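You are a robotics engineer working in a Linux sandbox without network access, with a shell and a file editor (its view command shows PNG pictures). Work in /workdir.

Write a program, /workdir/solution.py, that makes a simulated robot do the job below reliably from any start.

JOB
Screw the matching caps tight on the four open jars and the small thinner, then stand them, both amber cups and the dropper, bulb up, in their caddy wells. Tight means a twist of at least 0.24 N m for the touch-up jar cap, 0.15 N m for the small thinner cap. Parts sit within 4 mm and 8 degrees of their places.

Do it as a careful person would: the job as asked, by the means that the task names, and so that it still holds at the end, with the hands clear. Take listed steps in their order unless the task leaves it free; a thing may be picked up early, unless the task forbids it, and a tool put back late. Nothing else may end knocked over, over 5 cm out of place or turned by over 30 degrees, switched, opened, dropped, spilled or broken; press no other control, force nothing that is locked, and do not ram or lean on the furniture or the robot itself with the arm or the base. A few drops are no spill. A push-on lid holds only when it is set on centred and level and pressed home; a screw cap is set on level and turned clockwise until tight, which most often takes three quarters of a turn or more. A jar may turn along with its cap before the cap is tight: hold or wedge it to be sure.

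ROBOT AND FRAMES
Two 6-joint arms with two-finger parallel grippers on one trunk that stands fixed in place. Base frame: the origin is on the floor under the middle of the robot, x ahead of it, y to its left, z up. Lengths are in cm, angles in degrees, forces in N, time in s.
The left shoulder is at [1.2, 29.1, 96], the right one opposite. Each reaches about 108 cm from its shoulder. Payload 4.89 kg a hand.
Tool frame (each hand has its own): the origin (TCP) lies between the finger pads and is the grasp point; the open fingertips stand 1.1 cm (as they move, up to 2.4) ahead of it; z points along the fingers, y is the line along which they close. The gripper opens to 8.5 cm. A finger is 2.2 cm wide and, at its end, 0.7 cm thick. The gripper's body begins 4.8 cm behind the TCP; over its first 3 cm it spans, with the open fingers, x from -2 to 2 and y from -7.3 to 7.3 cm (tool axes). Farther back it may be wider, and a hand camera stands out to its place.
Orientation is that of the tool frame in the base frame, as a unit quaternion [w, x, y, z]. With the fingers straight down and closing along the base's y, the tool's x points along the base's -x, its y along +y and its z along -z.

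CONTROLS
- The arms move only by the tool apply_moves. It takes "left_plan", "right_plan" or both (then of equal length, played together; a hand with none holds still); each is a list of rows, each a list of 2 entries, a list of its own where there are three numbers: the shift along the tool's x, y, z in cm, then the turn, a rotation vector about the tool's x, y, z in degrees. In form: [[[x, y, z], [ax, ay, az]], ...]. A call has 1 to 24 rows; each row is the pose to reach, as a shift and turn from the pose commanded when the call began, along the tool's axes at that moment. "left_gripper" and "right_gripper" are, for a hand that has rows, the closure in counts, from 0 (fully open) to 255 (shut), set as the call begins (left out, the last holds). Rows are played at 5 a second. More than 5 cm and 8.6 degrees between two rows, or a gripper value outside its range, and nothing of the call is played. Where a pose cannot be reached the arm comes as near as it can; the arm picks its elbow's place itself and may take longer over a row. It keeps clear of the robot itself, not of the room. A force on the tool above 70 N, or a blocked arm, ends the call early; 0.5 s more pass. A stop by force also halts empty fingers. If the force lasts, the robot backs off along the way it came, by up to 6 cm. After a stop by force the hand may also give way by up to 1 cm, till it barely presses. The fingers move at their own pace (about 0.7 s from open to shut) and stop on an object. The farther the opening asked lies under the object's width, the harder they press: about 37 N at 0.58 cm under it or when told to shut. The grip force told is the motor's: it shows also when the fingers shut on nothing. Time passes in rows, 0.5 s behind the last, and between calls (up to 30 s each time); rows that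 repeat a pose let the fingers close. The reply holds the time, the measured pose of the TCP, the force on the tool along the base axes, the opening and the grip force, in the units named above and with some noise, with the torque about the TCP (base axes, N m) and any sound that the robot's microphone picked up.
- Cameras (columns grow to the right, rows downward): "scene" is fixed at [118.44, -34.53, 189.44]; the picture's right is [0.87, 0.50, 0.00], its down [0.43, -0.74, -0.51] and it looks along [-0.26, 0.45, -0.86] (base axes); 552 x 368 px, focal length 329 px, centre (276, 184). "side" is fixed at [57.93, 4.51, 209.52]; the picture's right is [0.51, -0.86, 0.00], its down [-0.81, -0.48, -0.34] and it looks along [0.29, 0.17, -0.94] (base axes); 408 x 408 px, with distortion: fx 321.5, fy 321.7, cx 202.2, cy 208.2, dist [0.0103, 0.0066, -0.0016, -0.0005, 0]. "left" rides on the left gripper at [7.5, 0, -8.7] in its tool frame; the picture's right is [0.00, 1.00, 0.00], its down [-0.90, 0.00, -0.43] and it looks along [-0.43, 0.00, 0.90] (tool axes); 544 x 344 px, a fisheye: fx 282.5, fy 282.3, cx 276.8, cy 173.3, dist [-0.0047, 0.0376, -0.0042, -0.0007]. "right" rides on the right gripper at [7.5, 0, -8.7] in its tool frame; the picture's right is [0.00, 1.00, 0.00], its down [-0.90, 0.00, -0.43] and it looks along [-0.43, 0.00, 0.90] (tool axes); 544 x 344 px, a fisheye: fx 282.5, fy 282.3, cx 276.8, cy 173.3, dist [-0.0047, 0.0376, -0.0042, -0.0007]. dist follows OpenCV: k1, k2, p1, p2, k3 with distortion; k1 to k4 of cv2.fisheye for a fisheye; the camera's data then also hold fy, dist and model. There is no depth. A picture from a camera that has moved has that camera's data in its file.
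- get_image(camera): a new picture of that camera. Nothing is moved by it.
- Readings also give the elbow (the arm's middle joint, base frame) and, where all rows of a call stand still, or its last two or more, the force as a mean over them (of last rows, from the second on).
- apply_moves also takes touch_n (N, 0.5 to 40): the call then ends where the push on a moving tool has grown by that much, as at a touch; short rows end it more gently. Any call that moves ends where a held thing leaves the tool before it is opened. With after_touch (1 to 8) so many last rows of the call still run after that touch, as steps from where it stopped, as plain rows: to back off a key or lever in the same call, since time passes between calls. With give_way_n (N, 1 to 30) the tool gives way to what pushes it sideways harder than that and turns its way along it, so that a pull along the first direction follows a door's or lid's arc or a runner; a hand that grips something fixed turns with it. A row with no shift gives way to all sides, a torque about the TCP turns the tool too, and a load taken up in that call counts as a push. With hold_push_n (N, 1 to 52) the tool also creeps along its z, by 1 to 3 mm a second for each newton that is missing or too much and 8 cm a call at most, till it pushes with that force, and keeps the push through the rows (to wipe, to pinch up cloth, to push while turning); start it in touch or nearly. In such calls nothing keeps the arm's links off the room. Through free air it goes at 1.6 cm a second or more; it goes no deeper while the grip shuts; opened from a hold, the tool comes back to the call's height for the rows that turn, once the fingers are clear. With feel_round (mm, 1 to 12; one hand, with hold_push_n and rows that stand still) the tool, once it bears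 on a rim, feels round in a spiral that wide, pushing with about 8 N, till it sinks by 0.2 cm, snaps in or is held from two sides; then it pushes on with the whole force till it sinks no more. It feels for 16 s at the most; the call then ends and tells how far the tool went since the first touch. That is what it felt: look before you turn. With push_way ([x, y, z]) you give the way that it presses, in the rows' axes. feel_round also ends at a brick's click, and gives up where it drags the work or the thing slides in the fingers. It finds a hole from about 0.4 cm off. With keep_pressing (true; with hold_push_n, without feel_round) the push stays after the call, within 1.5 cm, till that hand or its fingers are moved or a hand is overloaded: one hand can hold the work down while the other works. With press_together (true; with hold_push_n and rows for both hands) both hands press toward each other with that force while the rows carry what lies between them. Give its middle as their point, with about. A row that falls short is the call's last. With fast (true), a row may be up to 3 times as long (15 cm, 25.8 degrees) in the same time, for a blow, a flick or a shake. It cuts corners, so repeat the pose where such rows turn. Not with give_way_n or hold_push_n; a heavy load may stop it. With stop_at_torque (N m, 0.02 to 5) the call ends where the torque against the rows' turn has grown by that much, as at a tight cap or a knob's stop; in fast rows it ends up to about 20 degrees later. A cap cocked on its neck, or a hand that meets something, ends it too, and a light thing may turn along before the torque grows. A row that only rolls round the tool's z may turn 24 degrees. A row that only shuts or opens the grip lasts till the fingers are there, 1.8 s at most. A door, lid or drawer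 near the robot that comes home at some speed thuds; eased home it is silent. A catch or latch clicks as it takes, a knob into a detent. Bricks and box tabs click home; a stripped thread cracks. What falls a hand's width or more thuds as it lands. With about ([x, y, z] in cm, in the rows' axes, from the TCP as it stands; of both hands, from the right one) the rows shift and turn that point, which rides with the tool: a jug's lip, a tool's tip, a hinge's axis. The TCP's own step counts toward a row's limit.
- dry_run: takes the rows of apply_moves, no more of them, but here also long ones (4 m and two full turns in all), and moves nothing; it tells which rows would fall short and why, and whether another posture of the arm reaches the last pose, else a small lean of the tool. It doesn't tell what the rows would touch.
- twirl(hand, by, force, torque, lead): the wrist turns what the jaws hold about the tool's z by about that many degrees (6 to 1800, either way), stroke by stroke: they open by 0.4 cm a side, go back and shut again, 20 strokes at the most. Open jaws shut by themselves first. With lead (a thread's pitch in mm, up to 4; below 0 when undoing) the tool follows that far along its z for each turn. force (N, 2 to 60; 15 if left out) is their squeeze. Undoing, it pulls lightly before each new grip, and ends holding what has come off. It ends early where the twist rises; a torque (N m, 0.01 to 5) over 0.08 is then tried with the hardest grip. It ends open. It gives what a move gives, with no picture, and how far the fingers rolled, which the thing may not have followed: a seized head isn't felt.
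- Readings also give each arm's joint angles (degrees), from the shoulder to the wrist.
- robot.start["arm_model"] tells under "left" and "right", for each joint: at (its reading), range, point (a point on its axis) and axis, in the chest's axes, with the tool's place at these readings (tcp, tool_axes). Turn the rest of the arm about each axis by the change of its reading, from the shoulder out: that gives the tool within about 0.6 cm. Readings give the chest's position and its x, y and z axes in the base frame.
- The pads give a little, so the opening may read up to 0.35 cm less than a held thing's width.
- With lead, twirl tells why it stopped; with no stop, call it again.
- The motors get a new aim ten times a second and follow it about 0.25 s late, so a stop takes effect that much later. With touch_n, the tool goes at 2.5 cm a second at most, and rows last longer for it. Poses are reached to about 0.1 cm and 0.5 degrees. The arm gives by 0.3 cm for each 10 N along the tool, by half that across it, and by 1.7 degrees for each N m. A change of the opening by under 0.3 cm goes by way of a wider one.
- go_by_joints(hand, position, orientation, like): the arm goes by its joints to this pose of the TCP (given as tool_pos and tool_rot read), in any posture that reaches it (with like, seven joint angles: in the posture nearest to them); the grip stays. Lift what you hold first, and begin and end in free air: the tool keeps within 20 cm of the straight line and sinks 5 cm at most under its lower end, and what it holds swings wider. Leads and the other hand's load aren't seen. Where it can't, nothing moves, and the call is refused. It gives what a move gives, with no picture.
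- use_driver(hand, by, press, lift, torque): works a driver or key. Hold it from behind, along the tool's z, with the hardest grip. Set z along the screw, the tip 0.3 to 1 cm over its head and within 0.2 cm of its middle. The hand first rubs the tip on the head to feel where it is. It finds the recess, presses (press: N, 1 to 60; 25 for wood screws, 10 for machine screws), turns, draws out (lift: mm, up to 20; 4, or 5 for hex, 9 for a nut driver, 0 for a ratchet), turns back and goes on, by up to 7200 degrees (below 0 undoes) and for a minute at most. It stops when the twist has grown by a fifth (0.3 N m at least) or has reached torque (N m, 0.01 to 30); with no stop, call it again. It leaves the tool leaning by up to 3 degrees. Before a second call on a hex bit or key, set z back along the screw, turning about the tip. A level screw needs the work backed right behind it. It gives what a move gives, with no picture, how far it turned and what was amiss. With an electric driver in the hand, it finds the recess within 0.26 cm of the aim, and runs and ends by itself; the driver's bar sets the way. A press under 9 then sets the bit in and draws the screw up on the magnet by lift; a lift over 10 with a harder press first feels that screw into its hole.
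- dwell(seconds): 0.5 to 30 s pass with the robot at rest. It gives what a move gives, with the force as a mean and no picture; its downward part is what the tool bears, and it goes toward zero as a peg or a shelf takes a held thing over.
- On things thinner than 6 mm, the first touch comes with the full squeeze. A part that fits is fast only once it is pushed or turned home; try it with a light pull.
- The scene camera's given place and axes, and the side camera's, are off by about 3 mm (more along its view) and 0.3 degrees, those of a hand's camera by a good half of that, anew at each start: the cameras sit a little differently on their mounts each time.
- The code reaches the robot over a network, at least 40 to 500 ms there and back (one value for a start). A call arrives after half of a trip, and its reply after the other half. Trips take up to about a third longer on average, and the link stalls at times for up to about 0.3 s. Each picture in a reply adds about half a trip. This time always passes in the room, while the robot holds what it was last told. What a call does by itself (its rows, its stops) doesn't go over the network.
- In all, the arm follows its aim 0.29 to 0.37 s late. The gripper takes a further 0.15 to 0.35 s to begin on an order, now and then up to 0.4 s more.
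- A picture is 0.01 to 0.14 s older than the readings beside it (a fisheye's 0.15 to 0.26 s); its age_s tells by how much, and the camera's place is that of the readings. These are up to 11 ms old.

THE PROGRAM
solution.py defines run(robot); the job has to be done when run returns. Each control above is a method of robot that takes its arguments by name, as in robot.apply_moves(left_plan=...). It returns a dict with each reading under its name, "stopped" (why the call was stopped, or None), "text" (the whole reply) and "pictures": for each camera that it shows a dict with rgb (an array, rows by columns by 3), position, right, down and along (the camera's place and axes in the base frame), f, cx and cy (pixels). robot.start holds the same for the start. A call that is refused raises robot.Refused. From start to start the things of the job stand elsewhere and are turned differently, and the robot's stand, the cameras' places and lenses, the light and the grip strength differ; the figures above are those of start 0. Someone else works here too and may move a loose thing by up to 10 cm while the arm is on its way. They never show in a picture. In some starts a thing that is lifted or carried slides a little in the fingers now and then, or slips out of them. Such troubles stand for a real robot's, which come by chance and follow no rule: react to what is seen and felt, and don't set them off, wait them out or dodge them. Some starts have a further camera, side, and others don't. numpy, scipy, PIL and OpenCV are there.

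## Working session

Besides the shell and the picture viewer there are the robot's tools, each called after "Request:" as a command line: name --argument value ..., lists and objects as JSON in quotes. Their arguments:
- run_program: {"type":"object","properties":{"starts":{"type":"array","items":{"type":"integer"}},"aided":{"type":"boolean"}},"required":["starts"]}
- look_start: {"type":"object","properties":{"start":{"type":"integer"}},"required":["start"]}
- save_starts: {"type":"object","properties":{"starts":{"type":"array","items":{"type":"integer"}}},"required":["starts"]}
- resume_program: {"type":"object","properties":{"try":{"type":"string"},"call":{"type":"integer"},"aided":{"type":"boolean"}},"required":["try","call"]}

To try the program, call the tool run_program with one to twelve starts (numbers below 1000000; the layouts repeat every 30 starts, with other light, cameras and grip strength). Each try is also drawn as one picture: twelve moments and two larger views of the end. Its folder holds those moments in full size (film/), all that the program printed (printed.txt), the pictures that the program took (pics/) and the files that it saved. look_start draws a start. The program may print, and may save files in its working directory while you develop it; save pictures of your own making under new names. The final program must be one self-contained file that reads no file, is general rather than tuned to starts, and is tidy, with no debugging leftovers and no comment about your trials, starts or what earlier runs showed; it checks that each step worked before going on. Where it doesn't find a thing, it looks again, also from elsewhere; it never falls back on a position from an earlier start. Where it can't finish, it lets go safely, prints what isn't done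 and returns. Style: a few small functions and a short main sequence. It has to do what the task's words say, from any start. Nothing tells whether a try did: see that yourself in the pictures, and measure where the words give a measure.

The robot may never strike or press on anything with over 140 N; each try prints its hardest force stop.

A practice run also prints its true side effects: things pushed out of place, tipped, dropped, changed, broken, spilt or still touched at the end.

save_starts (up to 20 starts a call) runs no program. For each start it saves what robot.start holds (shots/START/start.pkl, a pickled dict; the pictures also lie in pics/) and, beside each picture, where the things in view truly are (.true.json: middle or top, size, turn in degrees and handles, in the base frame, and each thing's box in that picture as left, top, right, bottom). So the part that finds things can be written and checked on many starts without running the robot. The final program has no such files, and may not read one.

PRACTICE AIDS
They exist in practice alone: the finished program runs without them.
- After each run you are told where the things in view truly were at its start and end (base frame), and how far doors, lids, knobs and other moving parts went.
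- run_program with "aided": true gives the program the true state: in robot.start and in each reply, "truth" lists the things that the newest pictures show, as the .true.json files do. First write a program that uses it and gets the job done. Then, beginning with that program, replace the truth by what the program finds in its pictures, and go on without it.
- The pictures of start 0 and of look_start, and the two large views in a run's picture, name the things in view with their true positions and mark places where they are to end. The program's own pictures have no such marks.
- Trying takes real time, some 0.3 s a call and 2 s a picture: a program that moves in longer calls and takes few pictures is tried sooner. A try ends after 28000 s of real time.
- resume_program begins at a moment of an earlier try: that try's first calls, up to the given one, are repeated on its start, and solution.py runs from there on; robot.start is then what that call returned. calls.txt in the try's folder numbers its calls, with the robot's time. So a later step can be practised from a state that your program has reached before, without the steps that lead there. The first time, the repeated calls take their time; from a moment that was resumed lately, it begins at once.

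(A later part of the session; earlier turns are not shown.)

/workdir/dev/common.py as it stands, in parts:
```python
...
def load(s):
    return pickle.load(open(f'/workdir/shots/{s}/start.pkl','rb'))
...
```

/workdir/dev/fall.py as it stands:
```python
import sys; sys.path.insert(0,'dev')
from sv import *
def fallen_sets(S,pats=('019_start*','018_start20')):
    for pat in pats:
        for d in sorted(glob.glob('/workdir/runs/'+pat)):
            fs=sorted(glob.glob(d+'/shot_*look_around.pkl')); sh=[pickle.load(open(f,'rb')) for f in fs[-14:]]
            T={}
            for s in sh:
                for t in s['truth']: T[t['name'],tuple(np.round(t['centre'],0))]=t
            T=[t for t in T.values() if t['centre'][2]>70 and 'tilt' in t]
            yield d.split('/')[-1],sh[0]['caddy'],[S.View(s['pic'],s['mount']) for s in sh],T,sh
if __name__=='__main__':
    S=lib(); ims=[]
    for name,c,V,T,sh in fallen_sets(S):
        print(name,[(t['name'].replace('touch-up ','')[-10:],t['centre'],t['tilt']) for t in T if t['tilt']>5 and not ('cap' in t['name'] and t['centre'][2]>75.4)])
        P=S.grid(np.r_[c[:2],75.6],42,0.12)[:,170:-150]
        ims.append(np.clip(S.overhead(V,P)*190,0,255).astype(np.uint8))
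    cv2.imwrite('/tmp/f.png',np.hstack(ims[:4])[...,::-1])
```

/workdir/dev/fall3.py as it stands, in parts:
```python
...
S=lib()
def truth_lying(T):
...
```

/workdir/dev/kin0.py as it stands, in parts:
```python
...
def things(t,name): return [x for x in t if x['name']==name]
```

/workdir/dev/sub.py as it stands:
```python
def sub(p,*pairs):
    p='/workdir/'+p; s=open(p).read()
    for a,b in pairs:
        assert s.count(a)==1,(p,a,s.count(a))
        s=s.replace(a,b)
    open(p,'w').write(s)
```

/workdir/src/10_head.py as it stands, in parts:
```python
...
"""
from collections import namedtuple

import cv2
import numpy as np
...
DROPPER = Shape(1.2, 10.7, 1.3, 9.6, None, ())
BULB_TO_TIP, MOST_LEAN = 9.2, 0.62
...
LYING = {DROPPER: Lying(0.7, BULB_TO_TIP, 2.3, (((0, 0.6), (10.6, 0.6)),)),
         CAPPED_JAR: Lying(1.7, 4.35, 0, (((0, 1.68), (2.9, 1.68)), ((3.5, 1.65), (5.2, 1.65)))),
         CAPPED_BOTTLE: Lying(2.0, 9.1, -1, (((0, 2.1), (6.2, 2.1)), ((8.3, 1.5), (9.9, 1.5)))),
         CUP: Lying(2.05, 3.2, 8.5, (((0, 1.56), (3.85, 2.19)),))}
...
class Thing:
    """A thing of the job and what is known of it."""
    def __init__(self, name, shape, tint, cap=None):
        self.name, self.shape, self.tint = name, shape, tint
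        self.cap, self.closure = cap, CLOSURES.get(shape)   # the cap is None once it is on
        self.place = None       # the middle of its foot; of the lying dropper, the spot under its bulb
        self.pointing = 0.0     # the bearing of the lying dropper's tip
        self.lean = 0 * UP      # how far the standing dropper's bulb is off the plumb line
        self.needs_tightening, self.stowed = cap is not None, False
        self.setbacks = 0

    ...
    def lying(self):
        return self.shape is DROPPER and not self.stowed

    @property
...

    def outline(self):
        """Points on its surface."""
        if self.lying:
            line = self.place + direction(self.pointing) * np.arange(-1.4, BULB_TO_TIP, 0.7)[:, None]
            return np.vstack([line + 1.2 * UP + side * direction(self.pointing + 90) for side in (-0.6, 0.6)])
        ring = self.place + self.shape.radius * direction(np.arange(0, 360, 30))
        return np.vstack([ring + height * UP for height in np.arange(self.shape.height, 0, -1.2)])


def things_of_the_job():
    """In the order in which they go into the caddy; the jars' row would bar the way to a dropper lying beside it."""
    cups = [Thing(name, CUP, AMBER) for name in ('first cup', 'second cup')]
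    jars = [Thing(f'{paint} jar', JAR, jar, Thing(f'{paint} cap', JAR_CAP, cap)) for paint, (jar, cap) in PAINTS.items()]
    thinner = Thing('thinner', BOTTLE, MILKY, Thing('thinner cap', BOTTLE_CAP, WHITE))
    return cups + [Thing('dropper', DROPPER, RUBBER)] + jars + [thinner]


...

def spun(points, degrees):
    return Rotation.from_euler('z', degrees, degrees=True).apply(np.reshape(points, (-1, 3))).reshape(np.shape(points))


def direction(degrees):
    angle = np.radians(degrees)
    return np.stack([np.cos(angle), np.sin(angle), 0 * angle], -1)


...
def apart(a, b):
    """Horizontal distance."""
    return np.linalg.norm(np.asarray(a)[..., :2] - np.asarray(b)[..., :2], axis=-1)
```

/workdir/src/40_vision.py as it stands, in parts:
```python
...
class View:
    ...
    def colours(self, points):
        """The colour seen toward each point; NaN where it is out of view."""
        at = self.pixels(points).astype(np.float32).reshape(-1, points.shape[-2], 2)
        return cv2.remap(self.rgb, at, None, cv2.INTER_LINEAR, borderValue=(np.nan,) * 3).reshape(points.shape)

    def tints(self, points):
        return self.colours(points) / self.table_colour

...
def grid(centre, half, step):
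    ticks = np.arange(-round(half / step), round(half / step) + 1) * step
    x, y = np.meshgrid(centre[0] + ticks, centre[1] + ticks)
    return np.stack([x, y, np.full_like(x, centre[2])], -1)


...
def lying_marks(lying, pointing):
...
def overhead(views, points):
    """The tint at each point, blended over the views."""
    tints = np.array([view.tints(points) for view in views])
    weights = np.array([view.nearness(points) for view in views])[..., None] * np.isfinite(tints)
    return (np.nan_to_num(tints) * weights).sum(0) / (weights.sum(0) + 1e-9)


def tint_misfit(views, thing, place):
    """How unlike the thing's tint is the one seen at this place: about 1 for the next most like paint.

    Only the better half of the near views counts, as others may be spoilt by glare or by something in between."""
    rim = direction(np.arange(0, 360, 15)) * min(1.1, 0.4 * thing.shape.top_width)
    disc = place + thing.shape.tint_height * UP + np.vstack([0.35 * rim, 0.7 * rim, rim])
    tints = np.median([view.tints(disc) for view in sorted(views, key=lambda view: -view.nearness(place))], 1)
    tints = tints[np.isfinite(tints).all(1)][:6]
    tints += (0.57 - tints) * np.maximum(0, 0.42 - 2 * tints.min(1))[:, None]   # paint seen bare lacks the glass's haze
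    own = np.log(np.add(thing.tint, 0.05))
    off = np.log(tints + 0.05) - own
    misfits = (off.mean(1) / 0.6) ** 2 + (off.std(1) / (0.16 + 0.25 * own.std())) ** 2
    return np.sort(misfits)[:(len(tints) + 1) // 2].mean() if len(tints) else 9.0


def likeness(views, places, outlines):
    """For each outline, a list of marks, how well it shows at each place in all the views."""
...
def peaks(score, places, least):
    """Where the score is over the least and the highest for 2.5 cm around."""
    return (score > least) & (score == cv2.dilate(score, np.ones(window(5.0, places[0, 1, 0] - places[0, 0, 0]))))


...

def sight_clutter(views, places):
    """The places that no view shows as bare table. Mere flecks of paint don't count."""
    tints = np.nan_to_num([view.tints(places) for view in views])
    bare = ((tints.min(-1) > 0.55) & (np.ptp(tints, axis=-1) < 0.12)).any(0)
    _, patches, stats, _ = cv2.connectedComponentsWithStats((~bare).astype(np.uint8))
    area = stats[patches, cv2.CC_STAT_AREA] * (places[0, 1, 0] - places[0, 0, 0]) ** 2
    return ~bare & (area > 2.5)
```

```bash
cd /workdir && cat dev/det6.py; cat dev/final.py; cat dev/inject.py; ls runs/019_start24 | head -40; diff -r src dev/src_018
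```

```text
import sys; sys.path.insert(0,'dev')
from sv import *
import itertools
S=lib(); part=int(sys.argv[1])
for i,(name,caddy,views,T,_) in enumerate(itertools.chain(surveys(S),surveys12(S))):
    if i%2!=part: continue
    things=S.things_of_the_job(); th=[t for t in things if not t.lying]+[t.cap for t in things if t.cap]
    c=np.r_[caddy[:2],caddy[2]-2.4]; places=S.grid(c,48,.2)
    found=S.sight_standing(views,th,places,~S.over_caddy(places,caddy,1))
    err=lambda t,p:min(S.apart(p,T[n]['centre']) for n in ((t.name,) if 'cup' not in t.name else ('first cup','second cup')))
    e={t.name:err(t,p) for t,p in found.items()}
    mis=max((S.tint_misfit(views,t,p),t.name) for t,p in found.items())
    mar=min((S.tint_misfit(views,t,found[u])+S.tint_misfit(views,u,found[t])-S.tint_misfit(views,t,found[t])-S.tint_misfit(views,u,found[u]),t.name,u.name) for t in found for u in found if t.shape is u.shape and t.tint!=u.tint)
    print(name,len(found),f'{max(e.values()):.2f} worst tint {mis[0]:.2f} {mis[1]}; swap margin {mar[0]:.2f}',mar[1:],flush=True)
"""final.py pattern: offsets of the stowed things from their wells, from the last truth seen"""
import sys; sys.path.insert(0,'dev')
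from sv import *
S=lib()
for d in sorted(glob.glob(f'runs/{sys.argv[1]}_start*')):
    T={}
    for f in sorted(glob.glob(d+'/shot_*.pkl'))[-14:]:
        s=pickle.load(open(f,'rb'))
        for t in s['truth'] or []: T[t['name'],tuple(np.round(t['centre'],0))]=t
    c=s['caddy']; cad=[t for t in T.values() if 'caddy' in t['name']][0]; out=[]
    for n in S.WELLS:
        w=S.well_at(c,n); t=min((t for t in T.values() if 'cap' not in t['name'] and 'caddy' not in t['name']),key=lambda t:S.apart(t['centre'],w))
        out.append(f"{n[:4]} {S.apart(t['centre'],w):.2f}/{t.get('tilt')}")
    print(d[5:],'caddy',np.round(c[:2]-cad['centre'][:2],2),' '.join(out))


# ---- development: grip things off their proper place without telling the rest of the program
import itertools
_OFF=itertools.cycle(OFFSETS); _CUR=[np.zeros(3)]
_grasp=grasp
def grasp(bench,arm,pose,thing):
    who=[f.name for f in traceback.extract_stack()]
    _CUR[0]=np.zeros(3)
    if 'pick_up' in who and not thing.lying and ('fetch' not in who) and thing.setbacks==0:
        dx,dz=next(_OFF); _CUR[0]=dx*direction(pose[3])+dz*UP; print('INJECT',thing.name,dx,dz)
    if 'seat_cap' in who and not _CUR[1:]:
        _CUR.append(1); pose=shifted(pose,0.6*direction(pose[3])); print('INJECT regrip')
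    _grasp(bench,arm,shifted(pose,_CUR[0]),thing)
_take=Arm.take
def _take2(self,thing,foot):
    _take(self,thing,foot+_CUR[0]); _CUR[0]=np.zeros(3)
Arm.take=_take2
_rel=Arm.release; _LEAN=[0]
def _rel2(self):
    if self.load and self.load.shape is DROPPER and not _LEAN[0]:
        _LEAN[0]=1; p=self.pose; w=self.point(self.foot)+1.85*UP
        self.move(pose_for(w+0.1*UP,(w-p[:3])@tool_axes(p),p[3],p[4]-LEAN)); print('INJECT lean')
    _rel(self)
Arm.release=_rel2
calls.txt
film
film.png
log.txt
pics
printed.txt
shot_001_look_around.pkl
shot_002_look_around.pkl
shot_003_look_around.pkl
shot_004_look_around.pkl
shot_005_look_around.pkl
shot_006_look_around.pkl
shot_007_look_around.pkl
shot_008_look_around.pkl
shot_009_look_around.pkl
shot_010_look_around.pkl
shot_011_look_around.pkl
shot_012_look_around.pkl
shot_013_look_around.pkl
shot_014_look_around.pkl
shot_015_look_again.pkl
shot_016_look_again.pkl
shot_017_look_again.pkl
shot_018_look_again.pkl
shot_019_look_again.pkl
shot_020_look_again.pkl
shot_021_look_again.pkl
shot_022_look_again.pkl
shot_023_look_again.pkl
shot_024_look_again.pkl
shot_025_look_again.pkl
shot_026_look_again.pkl
shot_027_look_again.pkl
shot_028_look_again.pkl
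shot_029_look_again.pkl
shot_030_look_again.pkl
shot_031_look_again.pkl
shot_032_look_around.pkl
shot_033_look_around.pkl
shot_034_look_around.pkl
diff -r src/10_head.py dev/src_018/10_head.py
28,36c28,29
< BULB_TO_TIP, MOST_LEAN = 9.2, 0.62
< 
< # A thing that lies on its side is gripped at its top end: so high over the table and so far from its foot, toward
< # which its axis falls by the slope. Its parts are cones, each as (distance from the foot, radius) of its two ends.
< Lying = namedtuple('Lying', 'height length slope parts')
< LYING = {DROPPER: Lying(0.7, BULB_TO_TIP, 2.3, (((0, 0.6), (10.6, 0.6)),)),
<          CAPPED_JAR: Lying(1.7, 4.35, 0, (((0, 1.68), (2.9, 1.68)), ((3.5, 1.65), (5.2, 1.65)))),
<          CAPPED_BOTTLE: Lying(2.0, 9.1, -1, (((0, 2.1), (6.2, 2.1)), ((8.3, 1.5), (9.9, 1.5)))),
<          CUP: Lying(2.05, 3.2, 8.5, (((0, 1.56), (3.85, 2.19)),))}
---
> LYING_DROPPER = Shape(0.7, 1.4, 1.3, 0.7, None, ())
> BULB_TO_TIP, DROPPER_SLOPE, MOST_LEAN = 9.2, 2.3, 0.62
105,109d97
< 
< 
< def axis_point(lying, pointing, distance):
<     """The point of a lying thing's axis at this distance from its foot, measured from the thing's place."""
<     return lying.height * UP + (lying.length - distance) * (direction(pointing) - np.radians(lying.slope) * UP)
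diff -r src/40_vision.py dev/src_018/40_vision.py
61,81d60
< # A point of a thing's outline: its offset from the thing's place, the bearing across the edge, on which half it
< # shows, and, where the edge is the flank of a lying cone, that cone's radius.
< Mark = namedtuple('Mark', 'offset across half bulge')
< 
< 
< def standing_marks(arcs, spokes):
<     return [Mark(radius * direction(across) + height * UP, across, half, 0)
<             for across in np.arange(spokes) * 360 / spokes for radius, height, half in arcs]
< 
< 
< def lying_marks(lying, pointing):
<     marks = []
<     for ends in lying.parts:
<         for distance, radius in np.linspace(*ends, 2 * round(ends[1][0] - ends[0][0]) + 1)[1::2]:
<             marks += [Mark(axis_point(lying, pointing, distance), pointing + side, WHOLE, radius) for side in (90, -90)]
<         for distance, radius in ends:
<             crest = axis_point(lying, pointing, distance) + 0.95 * radius * UP
<             marks += [Mark(crest + side * direction(pointing + 90), pointing, WHOLE, 0) for side in (-0.4, 0.4)]
<     return marks
< 
< 
99,100c78,79
<     def match(self, places, marks):
<         """For a thing at each place: how well its marks show, and what share of them is in view."""
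---
>     def match(self, places, arcs, spokes=24):
>         """For a thing standing at each place: how well its arcs show, and what share of them is in view."""
104,112c83,90
<         for offset, across, half, bulge in marks:
<             way, doubled = direction(across)[:2].astype(np.float32), direction(2 * across).astype(np.float32)
<             along, depth = away @ way, float(self.eye[2] - places[0, 0, 2] - offset[2])
<             points = away + offset[:2].astype(np.float32)
<             if bulge:
<                 points += np.hypot(1, along / depth)[..., None] * (float(bulge) * way)
<             scale = float(self.eye[2] - self.corner[2]) / depth / self.step
<             found, shows = cv2.remap(self.field, points * scale + origin, None, cv2.INTER_LINEAR), along * half >= 0
<             total, seen, weight = total + shows * (found @ doubled), seen + shows * found[..., 2], weight + shows
---
>         for angle in np.arange(spokes) * 2 * np.pi / spokes:
>             way = np.array([np.cos(angle), np.sin(angle)], np.float32)
>             along, doubled = away @ way, np.array([np.cos(2 * angle), np.sin(2 * angle), 0], np.float32)
>             for radius, height, half in arcs:
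>                 scale = float((self.eye[2] - self.corner[2]) / (self.eye[2] - places[0, 0, 2] - height) / self.step)
>                 found = cv2.remap(self.field, (away + radius * way) * scale + origin, None, cv2.INTER_LINEAR)
>                 shows = along * half >= 0
>                 total, seen, weight = total + shows * (found @ doubled), seen + shows * found[..., 2], weight + shows
131c109
<     score, seen = edges.match(places, standing_marks(arcs, 32))
---
>     score, seen = edges.match(places, arcs, 32)
238,239c216,217
< def likeness(views, places, outlines):
<     """For each outline, a list of marks, how well it shows at each place in all the views."""
---
> def likeness(views, places, shapes):
>     """For each shape, how well it shows at each place in all the views; about 1 where such a thing stands."""
241c219
<     sums = np.zeros((2, len(outlines), *places.shape[:2]), np.float32)
---
>     sums = dict.fromkeys(shapes, 0)
243,258c221,225
<         edges, nearness = Edges(view, centre + 3 * UP, half + 12, 0.14, 0.13), view.nearness(places)
<         for index, marks in enumerate(outlines):
<             score, seen = edges.match(places, marks)
<             sums[:, index] += np.array([score, seen]) * nearness * seen ** 2
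<     return sums[0] / (sums[1] + 0.15)
< 
< 
< def standing_likeness(views, places, shapes):
<     """For each shape, how well it shows at each place; about 1 where such a thing stands."""
<     scores = likeness(views, places, [standing_marks(shape.arcs, 16) for shape in shapes])
<     return {shape: score / shape.usual_score for shape, score in zip(shapes, scores)}
< 
< 
< def peaks(score, places, least):
<     """Where the score is over the least and the highest for 2.5 cm around."""
<     return (score > least) & (score == cv2.dilate(score, np.ones(window(5.0, places[0, 1, 0] - places[0, 0, 0]))))
---
>         edges, nearness = Edges(view, centre + 3 * UP, half + 8, 0.14, 0.13), view.nearness(places)
>         for shape in shapes:
>             score, seen = edges.match(places, shape.arcs, 16)
>             sums[shape] = sums[shape] + np.array([score, seen]) * nearness * seen ** 2
>     return {shape: score / (seen + 0.15) / shape.usual_score for shape, (score, seen) in sums.items()}
263,264c230,232
<     scores = standing_likeness(views, places, list({thing.shape for thing in things}))
<     sites = places[peaks(np.max(list(scores.values()), 0) * allowed, places, 0.55)]
---
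>     scores = likeness(views, places, {thing.shape for thing in things})
>     best = np.max(list(scores.values()), 0) * allowed
>     sites = places[(best > 0.55) & (best == cv2.dilate(best, np.ones(window(5.0, places[0, 1, 0] - places[0, 0, 0]))))]
304c272
<     score = standing_likeness(views, places, [thing.shape])[thing.shape]
---
>     score = likeness(views, places, [thing.shape])[thing.shape]
```

```bash
cd /workdir && cat > dev/fall4.py <<'EOF'
import sys; sys.path.insert(0,'dev')
from fall3 import *
rows=[]
for name,c,V,T,sh in fallen_sets(S):
    for shape,p,ptg in truth_lying(T):
        if shape is not S.CAPPED_JAR: continue
        P=S.spun(S.grid((0,0,0),4.5,0.05),ptg)[30:-30]+np.r_[p[:2],74+2.6]+S.direction(ptg)*1.75
        vs=sorted([v for v in V if np.isfinite(v.colours(P)).mean()>.9],key=lambda v:S.apart(v.eye,p)/(v.eye[2]-74))[:4]
        ims=[np.clip(np.nan_to_num(v.tints(P))*190,0,255).astype(np.uint8) for v in vs]
        ims+= [np.zeros_like(ims[0])]*(4-len(ims))
        ims.append(np.clip(S.overhead(V,P)*190,0,255).astype(np.uint8))
        rows.append(np.hstack(ims)); print(name,p,round(ptg),len(vs))
cv2.imwrite('/tmp/f.png',np.vstack(rows)[...,::-1])
EOF
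python3 dev/fall4.py
```

```text
019_start24 [74.5 28.8 75.7] 123 4
019_start24 [ 75.4 -23.8  75.6] 141 4
019_start25 [82.2 25.9 75.7] -169 4
019_start28 [57.4 27.8 75.7] -108 4
019_start28 [67.5 15.9 75.7] -6 4
019_start29 [76.1 28.8 75.7] 43 4
018_start20 [87.4 25.  75.7] 126 4
```

View /tmp/f.png

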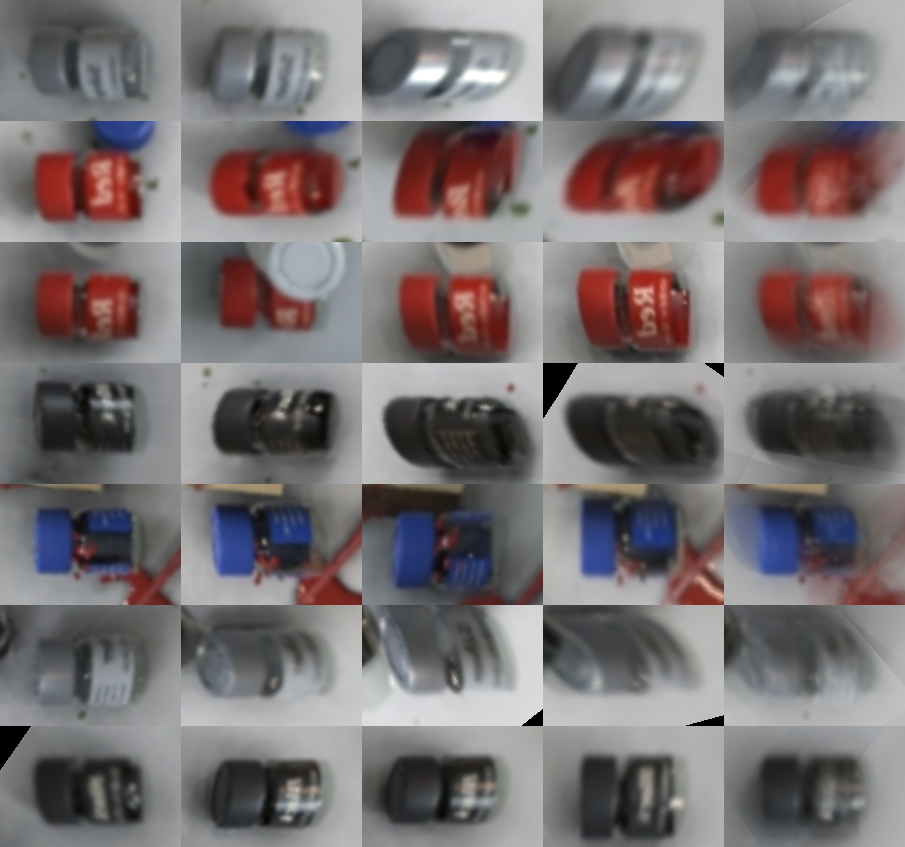

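```bash
cd /workdir && cat > dev/fall5.py <<'EOF'
import sys; sys.path.insert(0,'dev')
from fall3 import *
D=[(name,V,truth_lying(T)) for name,c,V,T,sh in fallen_sets(S)]
Mark,axis_point,UP,direction,WHOLE=S.Mark,S.axis_point,S.UP,S.direction,0
def marks(L,pointing,calm,label):
    m=S.lying_marks(L,pointing)
    if calm:
        (a,ra),(b,rb)=L.parts[-1]
        for d,r in np.linspace((a+.45,ra),(b-.45,rb),calm):
            for side in (-.4,.4): m.append(Mark(axis_point(L,pointing,d)+.95*r*UP+side*direction(pointing+90),pointing+90,0,0))
    if label and L.length==4.35:
        for side in (-.4,.4): m.append(Mark(axis_point(L,pointing,.7)+.95*1.68*UP+side*direction(pointing+90),pointing,0,0))
    return m
for calm,label in ((0,0),(3,0),(3,1),(5,1),(0,1)):
  print(calm,label)
  for name,V,TL in D:
    for shape,p,ptg in TL:
        if ptg is None: continue
        L=S.LYING[shape]; P=S.grid(np.r_[p[:2],74]+direction(ptg)*L.length*.4,L.length*.6+1,0.2); A=ptg+np.r_[-8,0,8,172,180,188]
        tops=sorted([v for v in V if np.isfinite(v.colours(p[None]+np.array([[0,0,0],[3,0,0],[-3,0,0],[0,3,0],[0,-3,0]]))).all()],key=lambda v:S.apart(v.eye,p)/(v.eye[2]-74))
        out=f'{name[4:]} h{shape.height}'
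        for VV in (V,tops[:1],tops[1:2]):
            sc=S.likeness(VV,P,[marks(L,a,calm,label) for a in A]); i,r,k=np.unravel_index(sc[:3].argmax(),sc[:3].shape)
            out+=f' | {S.apart(P[r,k],p):.2f} s{sc[:3].max():.2f} margin {sc[:3].max()-sc[3:].max():5.2f}'
        print(out)
EOF
python3 dev/fall5.py
```

```text
0 0
start24 h5.2 | 0.08 s0.21 margin  0.05 | 0.15 s0.19 margin  0.04 | 0.26 s0.21 margin  0.05
start24 h5.2 | 0.18 s0.30 margin  0.03 | 0.11 s0.32 margin  0.04 | 0.18 s0.29 margin -0.01
start24 h9.9 | 0.21 s0.17 margin  0.03 | 0.07 s0.19 margin  0.03 | 4.17 s0.17 margin  0.05
start25 h5.2 | 0.13 s0.28 margin  0.03 | 0.17 s0.28 margin  0.05 | 0.13 s0.20 margin  0.03
start28 h5.2 | 0.10 s0.27 margin  0.06 | 0.10 s0.23 margin  0.04 | 0.10 s0.20 margin  0.01
start28 h5.2 | 0.24 s0.25 margin  0.07 | 0.07 s0.25 margin  0.07 | 0.26 s0.25 margin  0.09
start28 h9.9 | 0.13 s0.14 margin  0.01 | 0.13 s0.15 margin  0.00 | 0.07 s0.10 margin  0.00
start29 h5.2 | 0.20 s0.19 margin  0.04 | 0.20 s0.16 margin  0.02 | 0.20 s0.18 margin  0.03
start20 h5.2 | 0.21 s0.28 margin  0.01 | 0.03 s0.27 margin -0.02 | 0.31 s0.31 margin  0.03
3 0
start24 h5.2 | 0.08 s0.20 margin  0.05 | 0.15 s0.16 margin  0.03 | 0.26 s0.19 margin  0.06
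start24 h5.2 | 0.18 s0.22 margin  0.06 | 0.11 s0.23 margin  0.05 | 0.18 s0.21 margin  0.03
start24 h9.9 | 0.21 s0.15 margin  0.04 | 5.20 s0.16 margin  0.03 | 0.24 s0.14 margin  0.03
start25 h5.2 | 0.13 s0.22 margin  0.03 | 0.17 s0.23 margin  0.05 | 0.17 s0.16 margin  0.02
start28 h5.2 | 0.10 s0.23 margin  0.04 | 0.10 s0.21 margin  0.07 | 0.10 s0.18 margin  0.04
start28 h5.2 | 0.24 s0.19 margin  0.02 | 0.19 s0.19 margin  0.02 | 0.26 s0.18 margin  0.03
start28 h9.9 | 0.13 s0.17 margin  0.03 | 0.13 s0.16 margin  0.03 | 0.07 s0.12 margin  0.03
start29 h5.2 | 0.20 s0.21 margin  0.07 | 0.20 s0.18 margin  0.04 | 0.20 s0.18 margin  0.03
start20 h5.2 | 0.21 s0.24 margin  0.07 | 0.03 s0.20 margin  0.01 | 0.31 s0.27 margin  0.07
3 1
start24 h5.2 | 0.08 s0.18 margin  0.04 | 0.15 s0.16 margin  0.04 | 0.26 s0.18 margin  0.05
start24 h5.2 | 0.18 s0.22 margin  0.06 | 0.11 s0.23 margin  0.07 | 0.18 s0.21 margin  0.04
start24 h9.9 | 0.21 s0.15 margin  0.04 | 5.20 s0.16 margin  0.03 | 0.24 s0.14 margin  0.03
start25 h5.2 | 0.13 s0.22 margin  0.03 | 0.15 s0.22 margin  0.04 | 0.13 s0.16 margin  0.02
start28 h5.2 | 0.10 s0.21 margin  0.02 | 0.10 s0.22 margin  0.06 | 0.10 s0.17 margin  0.05
start28 h5.2 | 0.24 s0.18 margin -0.00 | 0.07 s0.19 margin  0.02 | 0.26 s0.17 margin  0.01
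start28 h9.9 | 0.13 s0.17 margin  0.03 | 0.13 s0.16 margin  0.03 | 0.07 s0.12 margin  0.03
start29 h5.2 | 0.20 s0.20 margin  0.08 | 0.20 s0.19 margin  0.07 | 0.20 s0.17 margin  0.04
start20 h5.2 | 0.21 s0.24 margin  0.07 | 0.03 s0.19 margin  0.02 | 0.31 s0.26 margin  0.06
5 1
start24 h5.2 | 0.08 s0.19 margin  0.03 | 0.15 s0.15 margin  0.02 | 0.26 s0.18 margin  0.04
start24 h5.2 | 0.18 s0.20 margin  0.05 | 0.11 s0.20 margin  0.06 | 0.18 s0.18 margin  0.04
start24 h9.9 | 0.21 s0.15 margin  0.04 | 5.20 s0.16 margin  0.04 | 0.67 s0.15 margin  0.05
start25 h5.2 | 0.13 s0.20 margin  0.02 | 0.15 s0.21 margin  0.03 | 0.13 s0.15 margin  0.02
start28 h5.2 | 0.10 s0.20 margin  0.02 | 0.10 s0.21 margin  0.06 | 0.10 s0.17 margin  0.04
start28 h5.2 | 0.24 s0.16 margin -0.03 | 1.40 s0.17 margin -0.02 | 1.60 s0.19 margin  0.02
start28 h9.9 | 0.13 s0.18 margin  0.03 | 0.13 s0.18 margin  0.03 | 0.07 s0.13 margin  0.02
start29 h5.2 | 0.20 s0.21 margin  0.08 | 0.20 s0.20 margin  0.05 | 0.20 s0.18 margin  0.04
start20 h5.2 | 0.27 s0.23 margin  0.08 | 0.03 s0.17 margin  0.04 | 0.31 s0.24 margin  0.08
0 1
start24 h5.2 | 0.08 s0.19 margin  0.03 | 0.15 s0.19 margin  0.04 | 0.26 s0.20 margin  0.03
start24 h5.2 | 0.18 s0.29 margin  0.04 | 0.11 s0.31 margin  0.05 | 0.18 s0.28 margin  0.02
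start24 h9.9 | 0.21 s0.17 margin  0.03 | 0.07 s0.19 margin  0.03 | 4.17 s0.17 margin  0.05
start25 h5.2 | 0.13 s0.26 margin  0.01 | 0.15 s0.28 margin  0.05 | 0.13 s0.20 margin  0.04
start28 h5.2 | 0.10 s0.24 margin  0.03 | 0.10 s0.24 margin  0.04 | 0.10 s0.18 margin  0.03
start28 h5.2 | 0.24 s0.24 margin  0.08 | 0.07 s0.26 margin  0.09 | 0.26 s0.23 margin  0.06
start28 h9.9 | 0.13 s0.14 margin  0.01 | 0.13 s0.15 margin  0.00 | 0.07 s0.10 margin  0.00
start29 h5.2 | 0.20 s0.18 margin  0.04 | 0.20 s0.17 margin  0.05 | 0.20 s0.17 margin  0.03
start20 h5.2 | 0.21 s0.28 margin  0.03 | 0.03 s0.26 margin -0.00 | 0.31 s0.30 margin  0.04
```

```bash
cd /workdir && grep -h ">> set_down ('dropper'" runs/013_*/log.txt runs/018_*/log.txt | wc -l; grep -c ">> set_down" runs/018_*/log.txt runs/013_*/log.txt; cat dev/stats.py; grep -n "Setback\|slipped" runs/018_start20/log.txt | head; python3 - <<'EOF'
import pickle
for s in (24,25,28,29): print(s,pickle.load(open(f'/workdir/runs/019_start{s}/state.pkl','rb')))
EOF
cat runs/019_start2*/printed.txt | cut -c1-400
```

```text
6
runs/018_start20/log.txt:8
runs/018_start21/log.txt:9
runs/018_start22/log.txt:10
runs/018_start23/log.txt:7
runs/018_start24/log.txt:10
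runs/018_start25/log.txt:9
runs/018_start26/log.txt:8
runs/018_start27/log.txt:10
runs/018_start28/log.txt:5
runs/018_start29/log.txt:8
runs/013_start10/log.txt:10
runs/013_start11/log.txt:7
runs/013_start12/log.txt:8
runs/013_start14/log.txt:9
runs/013_start15/log.txt:7
runs/013_start16/log.txt:6
runs/013_start17/log.txt:8
runs/013_start2/log.txt:5
runs/013_start5/log.txt:9
runs/013_start6/log.txt:9
runs/013_start7/log.txt:10
runs/013_start8/log.txt:9
import sys,glob,re,numpy as np
np.set_printoptions(suppress=True,linewidth=200,precision=2)
def P(l):
    m=re.search(r'^t(\S+) (\S) (.*?) p\[([^\]]*)\] F\[([^\]]*)\] M\[([^\]]*)\] w(\S+) g(\S+)',l)
    return m and dict(t=float(m[1]),h=m[2],tag=m[3],p=np.array(m[4].split(),float),F=np.array(m[5].split(','),float),M=np.array(m[6].split(','),float),w=float(m[7]),g=float(m[8]))
if __name__=='__main__':
  D=[];LF=[];W={};SH=[];SF=[];HF=[]
  for d in sorted(glob.glob('runs/%s_start*'%sys.argv[1])):
    L=open(d+'/log.txt').read().split('\n'); inT=False; last=None; name=None; sd=None
    for l in L:
        if l.startswith('>> tighten'): inT=True; mx=0; name=l[11:]
        if l.startswith('<< turn_tight'): inT=False; LF.append(mx)
        if l.startswith(('>> home_in','>> pick_up')): name=l.split("'")[1]
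        if l.startswith('>> set_down'): sd=float(re.findall(r'[-\d.]+',l.split('array')[1])[2])
        r=P(l)
        if not r: continue
        if 'hold_push_n=12' in r['tag']: D.append((last['p'][2]-r['p'][2],'thin' in name,r['M'][2]))
        if inT: mx=max(mx,np.hypot(*r['F'][:2]))
        if 'open=' in r['tag'] and r['tag'].endswith('n4') and last['g']>1:
            W.setdefault(name.split()[-1],[]).append(last['w'])
            if sd: SH.append(last['p'][2]-sd); SF.append(last['F'][2]); sd=None
        last=r
  D=np.array(D); print('descent jar',np.sort(D[D[:,1]==0,0])); print('descent thinner',np.sort(D[D[:,1]==1,0]))
  print('lateral',np.sort(LF)); print({k:(min(v),max(v)) for k,v in W.items()}); print('setdown dz',np.percentile(SH,[0,10,50,90,100]),'F',np.percentile(SF,[0,10,50,90,100]))
273:Setback: the fingers did not close on the silver cap.
679:Setback: the black jar slipped out of the fingers.
720:Setback: the black jar is not to be seen.
847:Setback: the black jar is not to be seen.
890:Setback: the black jar is not to be seen.
24 [('first cup', False), ('second cup', False), ('dropper', False), ('blue jar', True), ('red jar', False), ('silver jar', False), ('black jar', True), ('thinner', False)]
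25 [('first cup', False), ('second cup', False), ('dropper', False), ('blue jar', True), ('red jar', False), ('silver jar', False), ('black jar', True), ('thinner', False)]
28 [('first cup', False), ('second cup', False), ('dropper', False), ('blue jar', False), ('red jar', True), ('silver jar', True), ('black jar', False), ('thinner', False)]
29 [('first cup', False), ('second cup', False), ('dropper', False), ('blue jar', True), ('red jar', False), ('silver jar', False), ('black jar', True), ('thinner', True)]
Setback the first cup is not where it was
Setback the fingers met something on their way down to the blue cap
Not done {'dropper': 'tilt', 'thinner': 'tilt', 'red jar': 'tilt', 'silver jar': 'speed', 'blue jar': 'speed', 'second cup': 'tilt', 'black cap': 'fli
clock 501.5 surveys 1 dabs 7 twists []
Setback the left hand did not arrive: stopped in row 8 (left hand): the arm was blocked (forearm on something outside); the commanded pose is now the 
Not done {'dropper': 'speed', 'thinner': 'speed', 'red jar': 'speed', 'silver jar': 'speed', 'first cup': 'speed', 'second cup': 'tilt', 'blue cap': '
clock 426.8 surveys 1 dabs 6 twists []
Setback the left hand did not arrive: stopped in row 8 (left hand): the arm was blocked (forearm on something outside); the commanded pose is now the 
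Not done {'dropper': 'speed', 'thinner': 'tilt', 'blue jar': 'tilt', 'black jar': 'speed', 'red jar': 'tilt', 'second cup': 'tilt', 'red cap': 'tilt',
clock 478.7 surveys 1 dabs 6 twists []
Setback the fingers did not close on the thinner cap
Setback the left hand did not arrive: stopped in row 8 (left hand): the arm was blocked (forearm on something outside); the commanded pose is now the 
Setback the left hand did not arrive: stopped in row 8 (left hand): the arm was blocked (forearm on something outside); the commanded pose is now the 
Not done {'dropper': 'tilt', 'thinner': 'speed', 'red jar': 'speed', 'silver jar': 'speed', 'first cup': 'tilt', 'second cup': 'tilt', 'thinner cap': 
clock 540.6 surveys 2 dabs 4 twists []
```

```bash
cd /workdir && python3 - <<'EOF'
import sys; sys.path.insert(0,'dev')
from sub import sub
sub('src/10_head.py',
("from collections import namedtuple\n","from collections import namedtuple\nfrom copy import copy\n"),
("""        self.place = None       # the middle of its foot; of the lying dropper, the spot under its bulb
        self.pointing = 0.0     # the bearing of the lying dropper's tip
""","""        self.place = None       # the middle of its foot; if it lies, the spot under its top end
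        self.pointing = None    # if it lies, the bearing of its foot
"""),
("""        return self.shape is DROPPER and not self.stowed
""","""        return None if self.pointing is None else LYING[self.shape]
"""),
("""    def outline(self):
        \"\"\"Points on its surface.\"\"\"
        if self.lying:
            line = self.place + direction(self.pointing) * np.arange(-1.4, BULB_TO_TIP, 0.7)[:, None]
            return np.vstack([line + 1.2 * UP + side * direction(self.pointing + 90) for side in (-0.6, 0.6)])
""","""    def posed(self, pointing):
        \"\"\"The thing as it would be if it lay with its foot toward this bearing, or stood (None).\"\"\"
        twin = copy(self)
        twin.pointing = pointing
        return twin

    def outline(self):
        \"\"\"Points on its surface.\"\"\"
        if self.lying:
            arch = np.array([direction(self.pointing + 90), UP, direction(self.pointing - 90)])
            return np.vstack([self.place + axis_point(self.lying, self.pointing, distance) + radius * arch
                              for ends in self.lying.parts for distance, radius in sections(ends, 0.7)])
"""),
("""def spun(points""",'''def sections(ends, step):
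    """Distance from the foot and radius, at about every step along a cone from end to end."""
    return np.linspace(*ends, round((ends[1][0] - ends[0][0]) / step) + 1)


def spun(points'''))
sub('src/40_vision.py',
("""def lying_marks(lying, pointing):
    marks = []
    for ends in lying.parts:
        for distance, radius in np.linspace(*ends, 2 * round(ends[1][0] - ends[0][0]) + 1)[1::2]:
            marks += [Mark(axis_point(lying, pointing, distance), pointing + side, WHOLE, radius) for side in (90, -90)]
        for distance, radius in ends:
            crest = axis_point(lying, pointing, distance) + 0.95 * radius * UP
            marks += [Mark(crest + side * direction(pointing + 90), pointing, WHOLE, 0) for side in (-0.4, 0.4)]
    return marks
""",'''def lying_marks(lying, pointing):
    """The flanks and rims of its parts. The top part is smooth: all that shows on its crest runs lengthwise."""
    def on_crest(cuts, across):
        return [Mark(axis_point(lying, pointing, distance) + 0.95 * radius * UP + side * direction(pointing + 90),
                     across, WHOLE, 0) for distance, radius in cuts for side in (-0.4, 0.4)]

    flanks = [Mark(axis_point(lying, pointing, distance), pointing + side, WHOLE, radius)
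              for ends in lying.parts for distance, radius in sections(ends, 0.42)[1::2] for side in (90, -90)]
    smooth = np.linspace(*lying.parts[-1], 5)[1:-1]
    return flanks + on_crest(np.vstack(lying.parts), pointing) + on_crest(smooth, pointing + 90)
'''),
("""    disc = place + thing.shape.tint_height * UP + np.vstack""","""    height = thing.lying.height if thing.lying else thing.shape.tint_height
    disc = place + height * UP + np.vstack"""),
("""def sight_clutter(""",'''def ways_to_lie(views, thing, places):
    """How the fallen thing may lie at these places, as (likeness, place, pointing); the likeliest first."""
    pointings = np.arange(0, 360, 40 * (places[0, 1, 0] - places[0, 0, 0]))
    scores = likeness(views, places, [lying_marks(LYING[thing.shape], pointing) for pointing in pointings])
    best, pointings = scores.max(0), pointings[scores.argmax(0)]
    tops = peaks(best, places, 0.06)
    ways = [(score - 0.05 * tint_misfit(views, thing.posed(pointing), place), place, pointing)
            for score, place, pointing in zip(best[tops], places[tops], pointings[tops])]
    return sorted(ways, key=lambda way: -way[0])


def sight_clutter('''))
EOF
cat > dev/fall6.py <<'EOF'
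import sys; sys.path.insert(0,'dev')
from fall3 import *
part=int(sys.argv[1]); n=0
for name,c,V,T,sh in fallen_sets(S):
    mid=np.r_[c[:2],74]; TL=truth_lying(T); things=S.things_of_the_job()
    for shape,p,ptg in TL:
        n+=1
        if n%2!=part: continue
        if shape is S.CUP: t=things[0]
        else:
            opts=[S.Thing(u.name,u.closure.shape,u.cap.tint) for u in things if u.cap and u.closure.shape is shape]
            t=min(opts,key=lambda u:S.tint_misfit(V,u.posed(0),np.r_[p[:2],74]))
        t0=time.time(); W=S.ways_to_lie(V,t,S.grid(mid,42,0.3)); t1=time.time()
        print(name,t.name,p,ptg,f'{t1-t0:.0f}s',len(W))
        for s,q,a in W[:6]:
            F=S.ways_to_lie(V,t,S.grid(q,0.6,0.1)); u=min(T,key=lambda u:S.apart(u['centre'],q))
            f=F[0] if F else (0,q,a)
            print(f'    {s:.3f} {q[:2]} {a:.0f} -> {f[0]:.3f} {f[2]:.0f} tint {S.tint_misfit(V,t.posed(0),f[1]):.2f} off {S.apart(f[1],p):.2f}',u['name'],round(S.apart(u['centre'],q),1),u['tilt'],flush=True)
EOF
(timeout 560 python3 dev/fall6.py 0 > /tmp/a0.txt 2>&1 &) ; timeout 560 python3 dev/fall6.py 1 > /tmp/a1.txt 2>&1; sleep 5; cat /tmp/a0.txt /tmp/a1.txt
```

```text
019_start24 red jar [ 75.4 -23.8  75.6] 140.90614111377064 30s 94
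    0.198 [ 75.24 -23.93] 144 -> 0.222 140 tint 0.12 off 0.29 touch-up jar cap 0.2 90
    -0.008 [ 66.54 -32.63] 0 -> -0.007 0 tint 2.56 off 12.51 touch-up jar 12.5 90
    -0.018 [110.64  15.67] 348 -> -0.014 348 tint 2.33 off 52.98 spare mixing cup 14.9 0
    -0.020 [ 70.14 -32.63] 180 -> -0.014 176 tint 2.56 off 10.46 touch-up jar cap 10.3 90
    -0.022 [ 61.44 -20.93] 264 -> -0.001 268 tint 2.56 off 14.34 touch-up jar 12.5 90
    -0.022 [ 61.44 -17.33] 264 -> 0.007 268 tint 2.58 off 15.74 touch-up jar 13.4 90
019_start25 red jar [82.2 25.9 75.7] -169.21570213243749 31s 101
    0.185 [82.17 26.07] 192 -> 0.206 192 tint 0.30 off 0.15 touch-up jar cap 0.2 90
    0.048 [ 96.27 -11.43] 336 -> 0.058 340 tint 1.70 off 39.73 amber measuring cup 0.1 7
    0.041 [69.87 -7.83] 36 -> 0.041 40 tint 1.80 off 35.92 amber measuring cup 1.1 82
    0.013 [83.07 13.47] 264 -> 0.018 264 tint 2.27 off 12.56 paint caddy 8.3 0
    -0.000 [76.17  9.57] 36 -> 0.002 36 tint 3.14 off 17.50 paint caddy 3.4 0
    -0.010 [82.17  2.07] 264 -> -0.004 268 tint 2.53 off 23.63 paint caddy 6.2 0
019_start28 black jar [57.4 27.8 75.7] -107.52556837372289 31s 94
    0.209 [57.45 27.63] 252 -> 0.231 256 tint 0.07 off 0.06 touch-up jar cap 0.2 90
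    0.172 [ 85.05 -16.77] 276 -> 0.179 276 tint 0.06 off 52.39 left model wing 6.9 4
    0.118 [70.35 15.63] 168 -> 0.131 172 tint 0.85 off 17.77 touch-up jar 0.8 90
    0.106 [90.45 -7.47] 0 -> 0.113 356 tint 0.02 off 48.39 left model wing 15.5 4
    0.086 [33.45  6.93] 180 -> 0.085 180 tint 0.03 off 31.62 paint dropper 20.8 88
    0.085 [ 65.25 -31.77] 84 -> 0.106 88 tint 0.96 off 60.01 touch-up jar cap 3.0 180
019_start28 thinner [70.3 47.7 76. ] -135.90938044919918 42s 107
    0.155 [76.95 15.63] 312 -> 0.180 308 tint 0.07 off 32.45 art brush 4.3 0
    0.144 [ 82.65 -19.77] 84 -> 0.140 88 tint 0.45 off 68.84 left model wing 5.2 4
    0.142 [82.65  7.53] 120 -> 0.159 124 tint 0.07 off 42.49 art brush 6.2 0
    0.137 [76.95 31.23] 84 -> 0.141 88 tint 0.05 off 18.28 touch-up jar 7.7 94
    0.134 [85.35 -2.97] 0 -> 0.140 4 tint 0.10 off 53.26 left model wing 15.7 4
    0.122 [55.65 -5.07] 0 -> 0.123 0 tint 0.04 off 54.76 amber measuring cup 7.2 0
019_start29 first cup [94.8  3.1 75.8] None 25s 97
    0.256 [95.21  4.26] 252 -> 0.272 252 tint 0.11 off 1.17 amber measuring cup 1.2 82
    0.193 [ 93.41 -19.44] 180 -> 0.203 180 tint 0.09 off 22.48 amber measuring cup 1.0 81
    0.150 [97.31 -9.54] 180 -> 0.153 176 tint 1.07 off 12.97 left model wing 7.5 4
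    0.113 [87.71  2.76] 84 -> 0.116 80 tint 0.65 off 7.21 paint caddy 3.9 0
    0.112 [87.71 -2.94] 84 -> 0.110 84 tint 0.64 off 9.24 paint caddy 7.1 0
    0.111 [65.81 34.26] 276 -> 0.092 276 tint 0.66 off 42.63 touch-up jar cap 11.6 90
018_start20 black jar [87.4 25.  75.7] 126.253837737445 31s 84
    0.217 [87.17 24.98] 120 -> 0.241 124 tint 0.05 off 0.09 touch-up jar cap 0.2 89
    0.165 [106.07  -8.02] 264 -> 0.172 268 tint 0.23 off 37.97 left model wing 8.8 4
    0.155 [85.67 27.98] 300 -> 0.166 304 tint 0.58 off 3.42 touch-up jar 1.6 89
    0.118 [ 68.87 -27.22] 0 -> 0.130 0 tint 0.39 off 55.31 left model wing 33.0 4
019_start24 silver jar [74.5 28.8 75.7] 122.90524292298778 31s 94
    0.176 [74.34 28.87] 120 -> 0.193 124 tint 0.06 off 0.18 touch-up jar cap 0.2 90
    0.155 [ 97.74 -18.83] 264 -> 0.163 268 tint 0.25 off 52.82 left model wing 4.9 4
    0.134 [95.34 16.57] 276 -> 0.135 280 tint 0.23 off 24.21 art brush 4.8 0
    0.123 [69.84 21.37] 108 -> 0.125 108 tint 0.25 off 8.63 small thinner bottle 2.6 91
    0.121 [89.94 -9.23] 0 -> 0.128 356 tint 0.42 off 41.06 left model wing 8.4 4
    0.120 [111.24  -3.83] 180 -> 0.121 180 tint 0.26 off 49.21 left model wing 22.3 4
019_start24 thinner [64.2 23.1 76. ] -41.30861401354877 42s 103
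    0.163 [95.94 16.27] 276 -> 0.171 276 tint 0.14 off 32.35 art brush 4.7 0
    0.160 [104.34  -4.13] 0 -> 0.160 0 tint 0.19 off 48.42 left model wing 17.0 4
    0.160 [92.34  4.27] 96 -> 0.161 100 tint 0.07 off 34.38 art brush 7.9 0
    0.155 [97.14  4.87] 96 -> 0.157 96 tint 0.04 off 37.61 art brush 7.8 0
    0.150 [90.84 10.57] 276 -> 0.150 276 tint 0.06 off 29.44 art brush 3.5 0
    0.149 [92.64 39.97] 84 -> 0.172 88 tint 0.06 off 33.35 paint stirrer 1.3 22
019_start25 first cup [70.7 -7.1 75.8] None 26s 95
    0.252 [71.67 -6.63] 216 -> 0.261 216 tint 0.06 off 1.12 amber measuring cup 1.1 82
    0.153 [ 97.47 -11.73] 156 -> 0.158 160 tint 0.15 off 27.28 amber measuring cup 1.3 7
    0.141 [92.07 -4.53] 180 -> 0.142 176 tint 1.08 off 21.40 left model wing 7.6 4
    0.123 [91.77 17.67] 276 -> 0.134 284 tint 1.59 off 32.96 art brush 2.3 0
    0.122 [82.17 25.17] 180 -> 0.142 184 tint 1.51 off 34.31 touch-up jar cap 0.7 90
    0.116 [81.87  4.17] 276 -> 0.118 276 tint 0.64 off 15.86 paint caddy 4.5 0
019_start28 blue jar [67.5 15.9 75.7] -5.710593137499672 30s 94
    0.152 [67.35 15.93] 0 -> 0.186 356 tint 0.02 off 0.14 touch-up jar cap 0.2 90
    0.141 [70.35 15.63] 168 -> 0.154 172 tint 0.39 off 2.86 touch-up jar 0.8 90
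    0.062 [77.85 44.43] 264 -> 0.085 268 tint 1.26 off 30.47 paint stirrer 3.8 22
    0.033 [57.45 27.63] 252 -> 0.064 256 tint 3.41 off 15.67 touch-up jar cap 0.2 90
    0.016 [ 85.05 -16.77] 276 -> 0.027 276 tint 3.11 off 37.03 left model wing 6.9 4
    0.001 [ 65.25 -31.77] 84 -> 0.022 88 tint 2.64 off 47.61 touch-up jar cap 3.0 180
019_start29 silver jar [76.1 28.8 75.7] 43.025065989118 32s 98
    0.177 [76.31 28.86] 48 -> 0.197 44 tint 0.01 off 0.16 touch-up jar cap 0.2 90
    0.156 [100.31   7.86] 96 -> 0.166 92 tint 0.01 off 32.08 small thinner cap 0.7 180
    0.148 [102.71 -17.64] 264 -> 0.156 268 tint 0.06 off 52.96 left model wing 4.5 4
    0.123 [95.51 -9.24] 0 -> 0.129 356 tint 0.45 off 42.67 touch-up jar cap 8.1 0
    0.123 [98.21 36.06] 96 -> 0.126 96 tint 0.53 off 23.20 paint stirrer 4.7 22
    0.122 [97.61 44.76] 264 -> 0.131 268 tint 0.29 off 26.64 paint stirrer 4.2 22
019_start29 first cup [ 92.4 -19.3  75.9] None 25s 97
    0.256 [95.21  4.26] 252 -> 0.272 252 tint 0.11 off 23.63 amber measuring cup 1.2 82
    0.193 [ 93.41 -19.44] 180 -> 0.203 180 tint 0.09 off 1.11 amber measuring cup 1.0 81
    0.150 [97.31 -9.54] 180 -> 0.153 176 tint 1.07 off 10.79 left model wing 7.5 4
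    0.113 [87.71  2.76] 84 -> 0.116 80 tint 0.65 off 22.47 paint caddy 3.9 0
    0.112 [87.71 -2.94] 84 -> 0.110 84 tint 0.64 off 16.99 paint caddy 7.1 0
    0.111 [65.81 34.26] 276 -> 0.092 276 tint 0.66 off 59.88 touch-up jar cap 11.6 90
```

```bash
cd /workdir && cat > dev/fall4.py <<'EOF'
import sys; sys.path.insert(0,'dev')
from fall3 import *
rows=[]
for name,c,V,T,sh in fallen_sets(S):
    for shape,p,ptg in truth_lying(T):
        if shape is not S.CAPPED_BOTTLE: continue
        P=S.spun(S.grid((0,0,0),7.5,0.05),ptg)[70:-70]+np.r_[p[:2],74+2.6]+S.direction(ptg)*4.2
        vs=sorted([v for v in V if np.isfinite(v.colours(P)).mean()>.6],key=lambda v:S.apart(v.eye,p)/(v.eye[2]-74))[:3]
        ims=[np.clip(np.nan_to_num(v.tints(P))*190,0,255).astype(np.uint8) for v in vs]
        ims+= [np.zeros_like(ims[0])]*(3-len(ims))
        rows.append(np.hstack(ims)); print(name,p,round(ptg),len(vs))
    if name.endswith('24'):
        P=S.grid(np.r_[c[:2],75],48,0.106); ov=np.clip(S.overhead(V,P)*190,0,255).astype(np.uint8)
        cl=S.sight_clutter(V,S.grid(np.r_[c[:2],74],48,0.4)); cl=cv2.resize(cl.astype(np.uint8),ov.shape[:2][::-1],interpolation=cv2.INTER_NEAREST)
        edge=cv2.morphologyEx(cl,cv2.MORPH_GRADIENT,np.ones((2,2)))>0; ov[edge]=(255,0,255)
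top=np.vstack(rows); ov=ov[:,:top.shape[1]]
cv2.imwrite('/tmp/f.png',np.vstack([top,ov])[...,::-1])
EOF
python3 dev/fall4.py
```

```text
019_start24 [64.2 23.1 76. ] -41 3
019_start28 [70.3 47.7 76. ] -136 2
```

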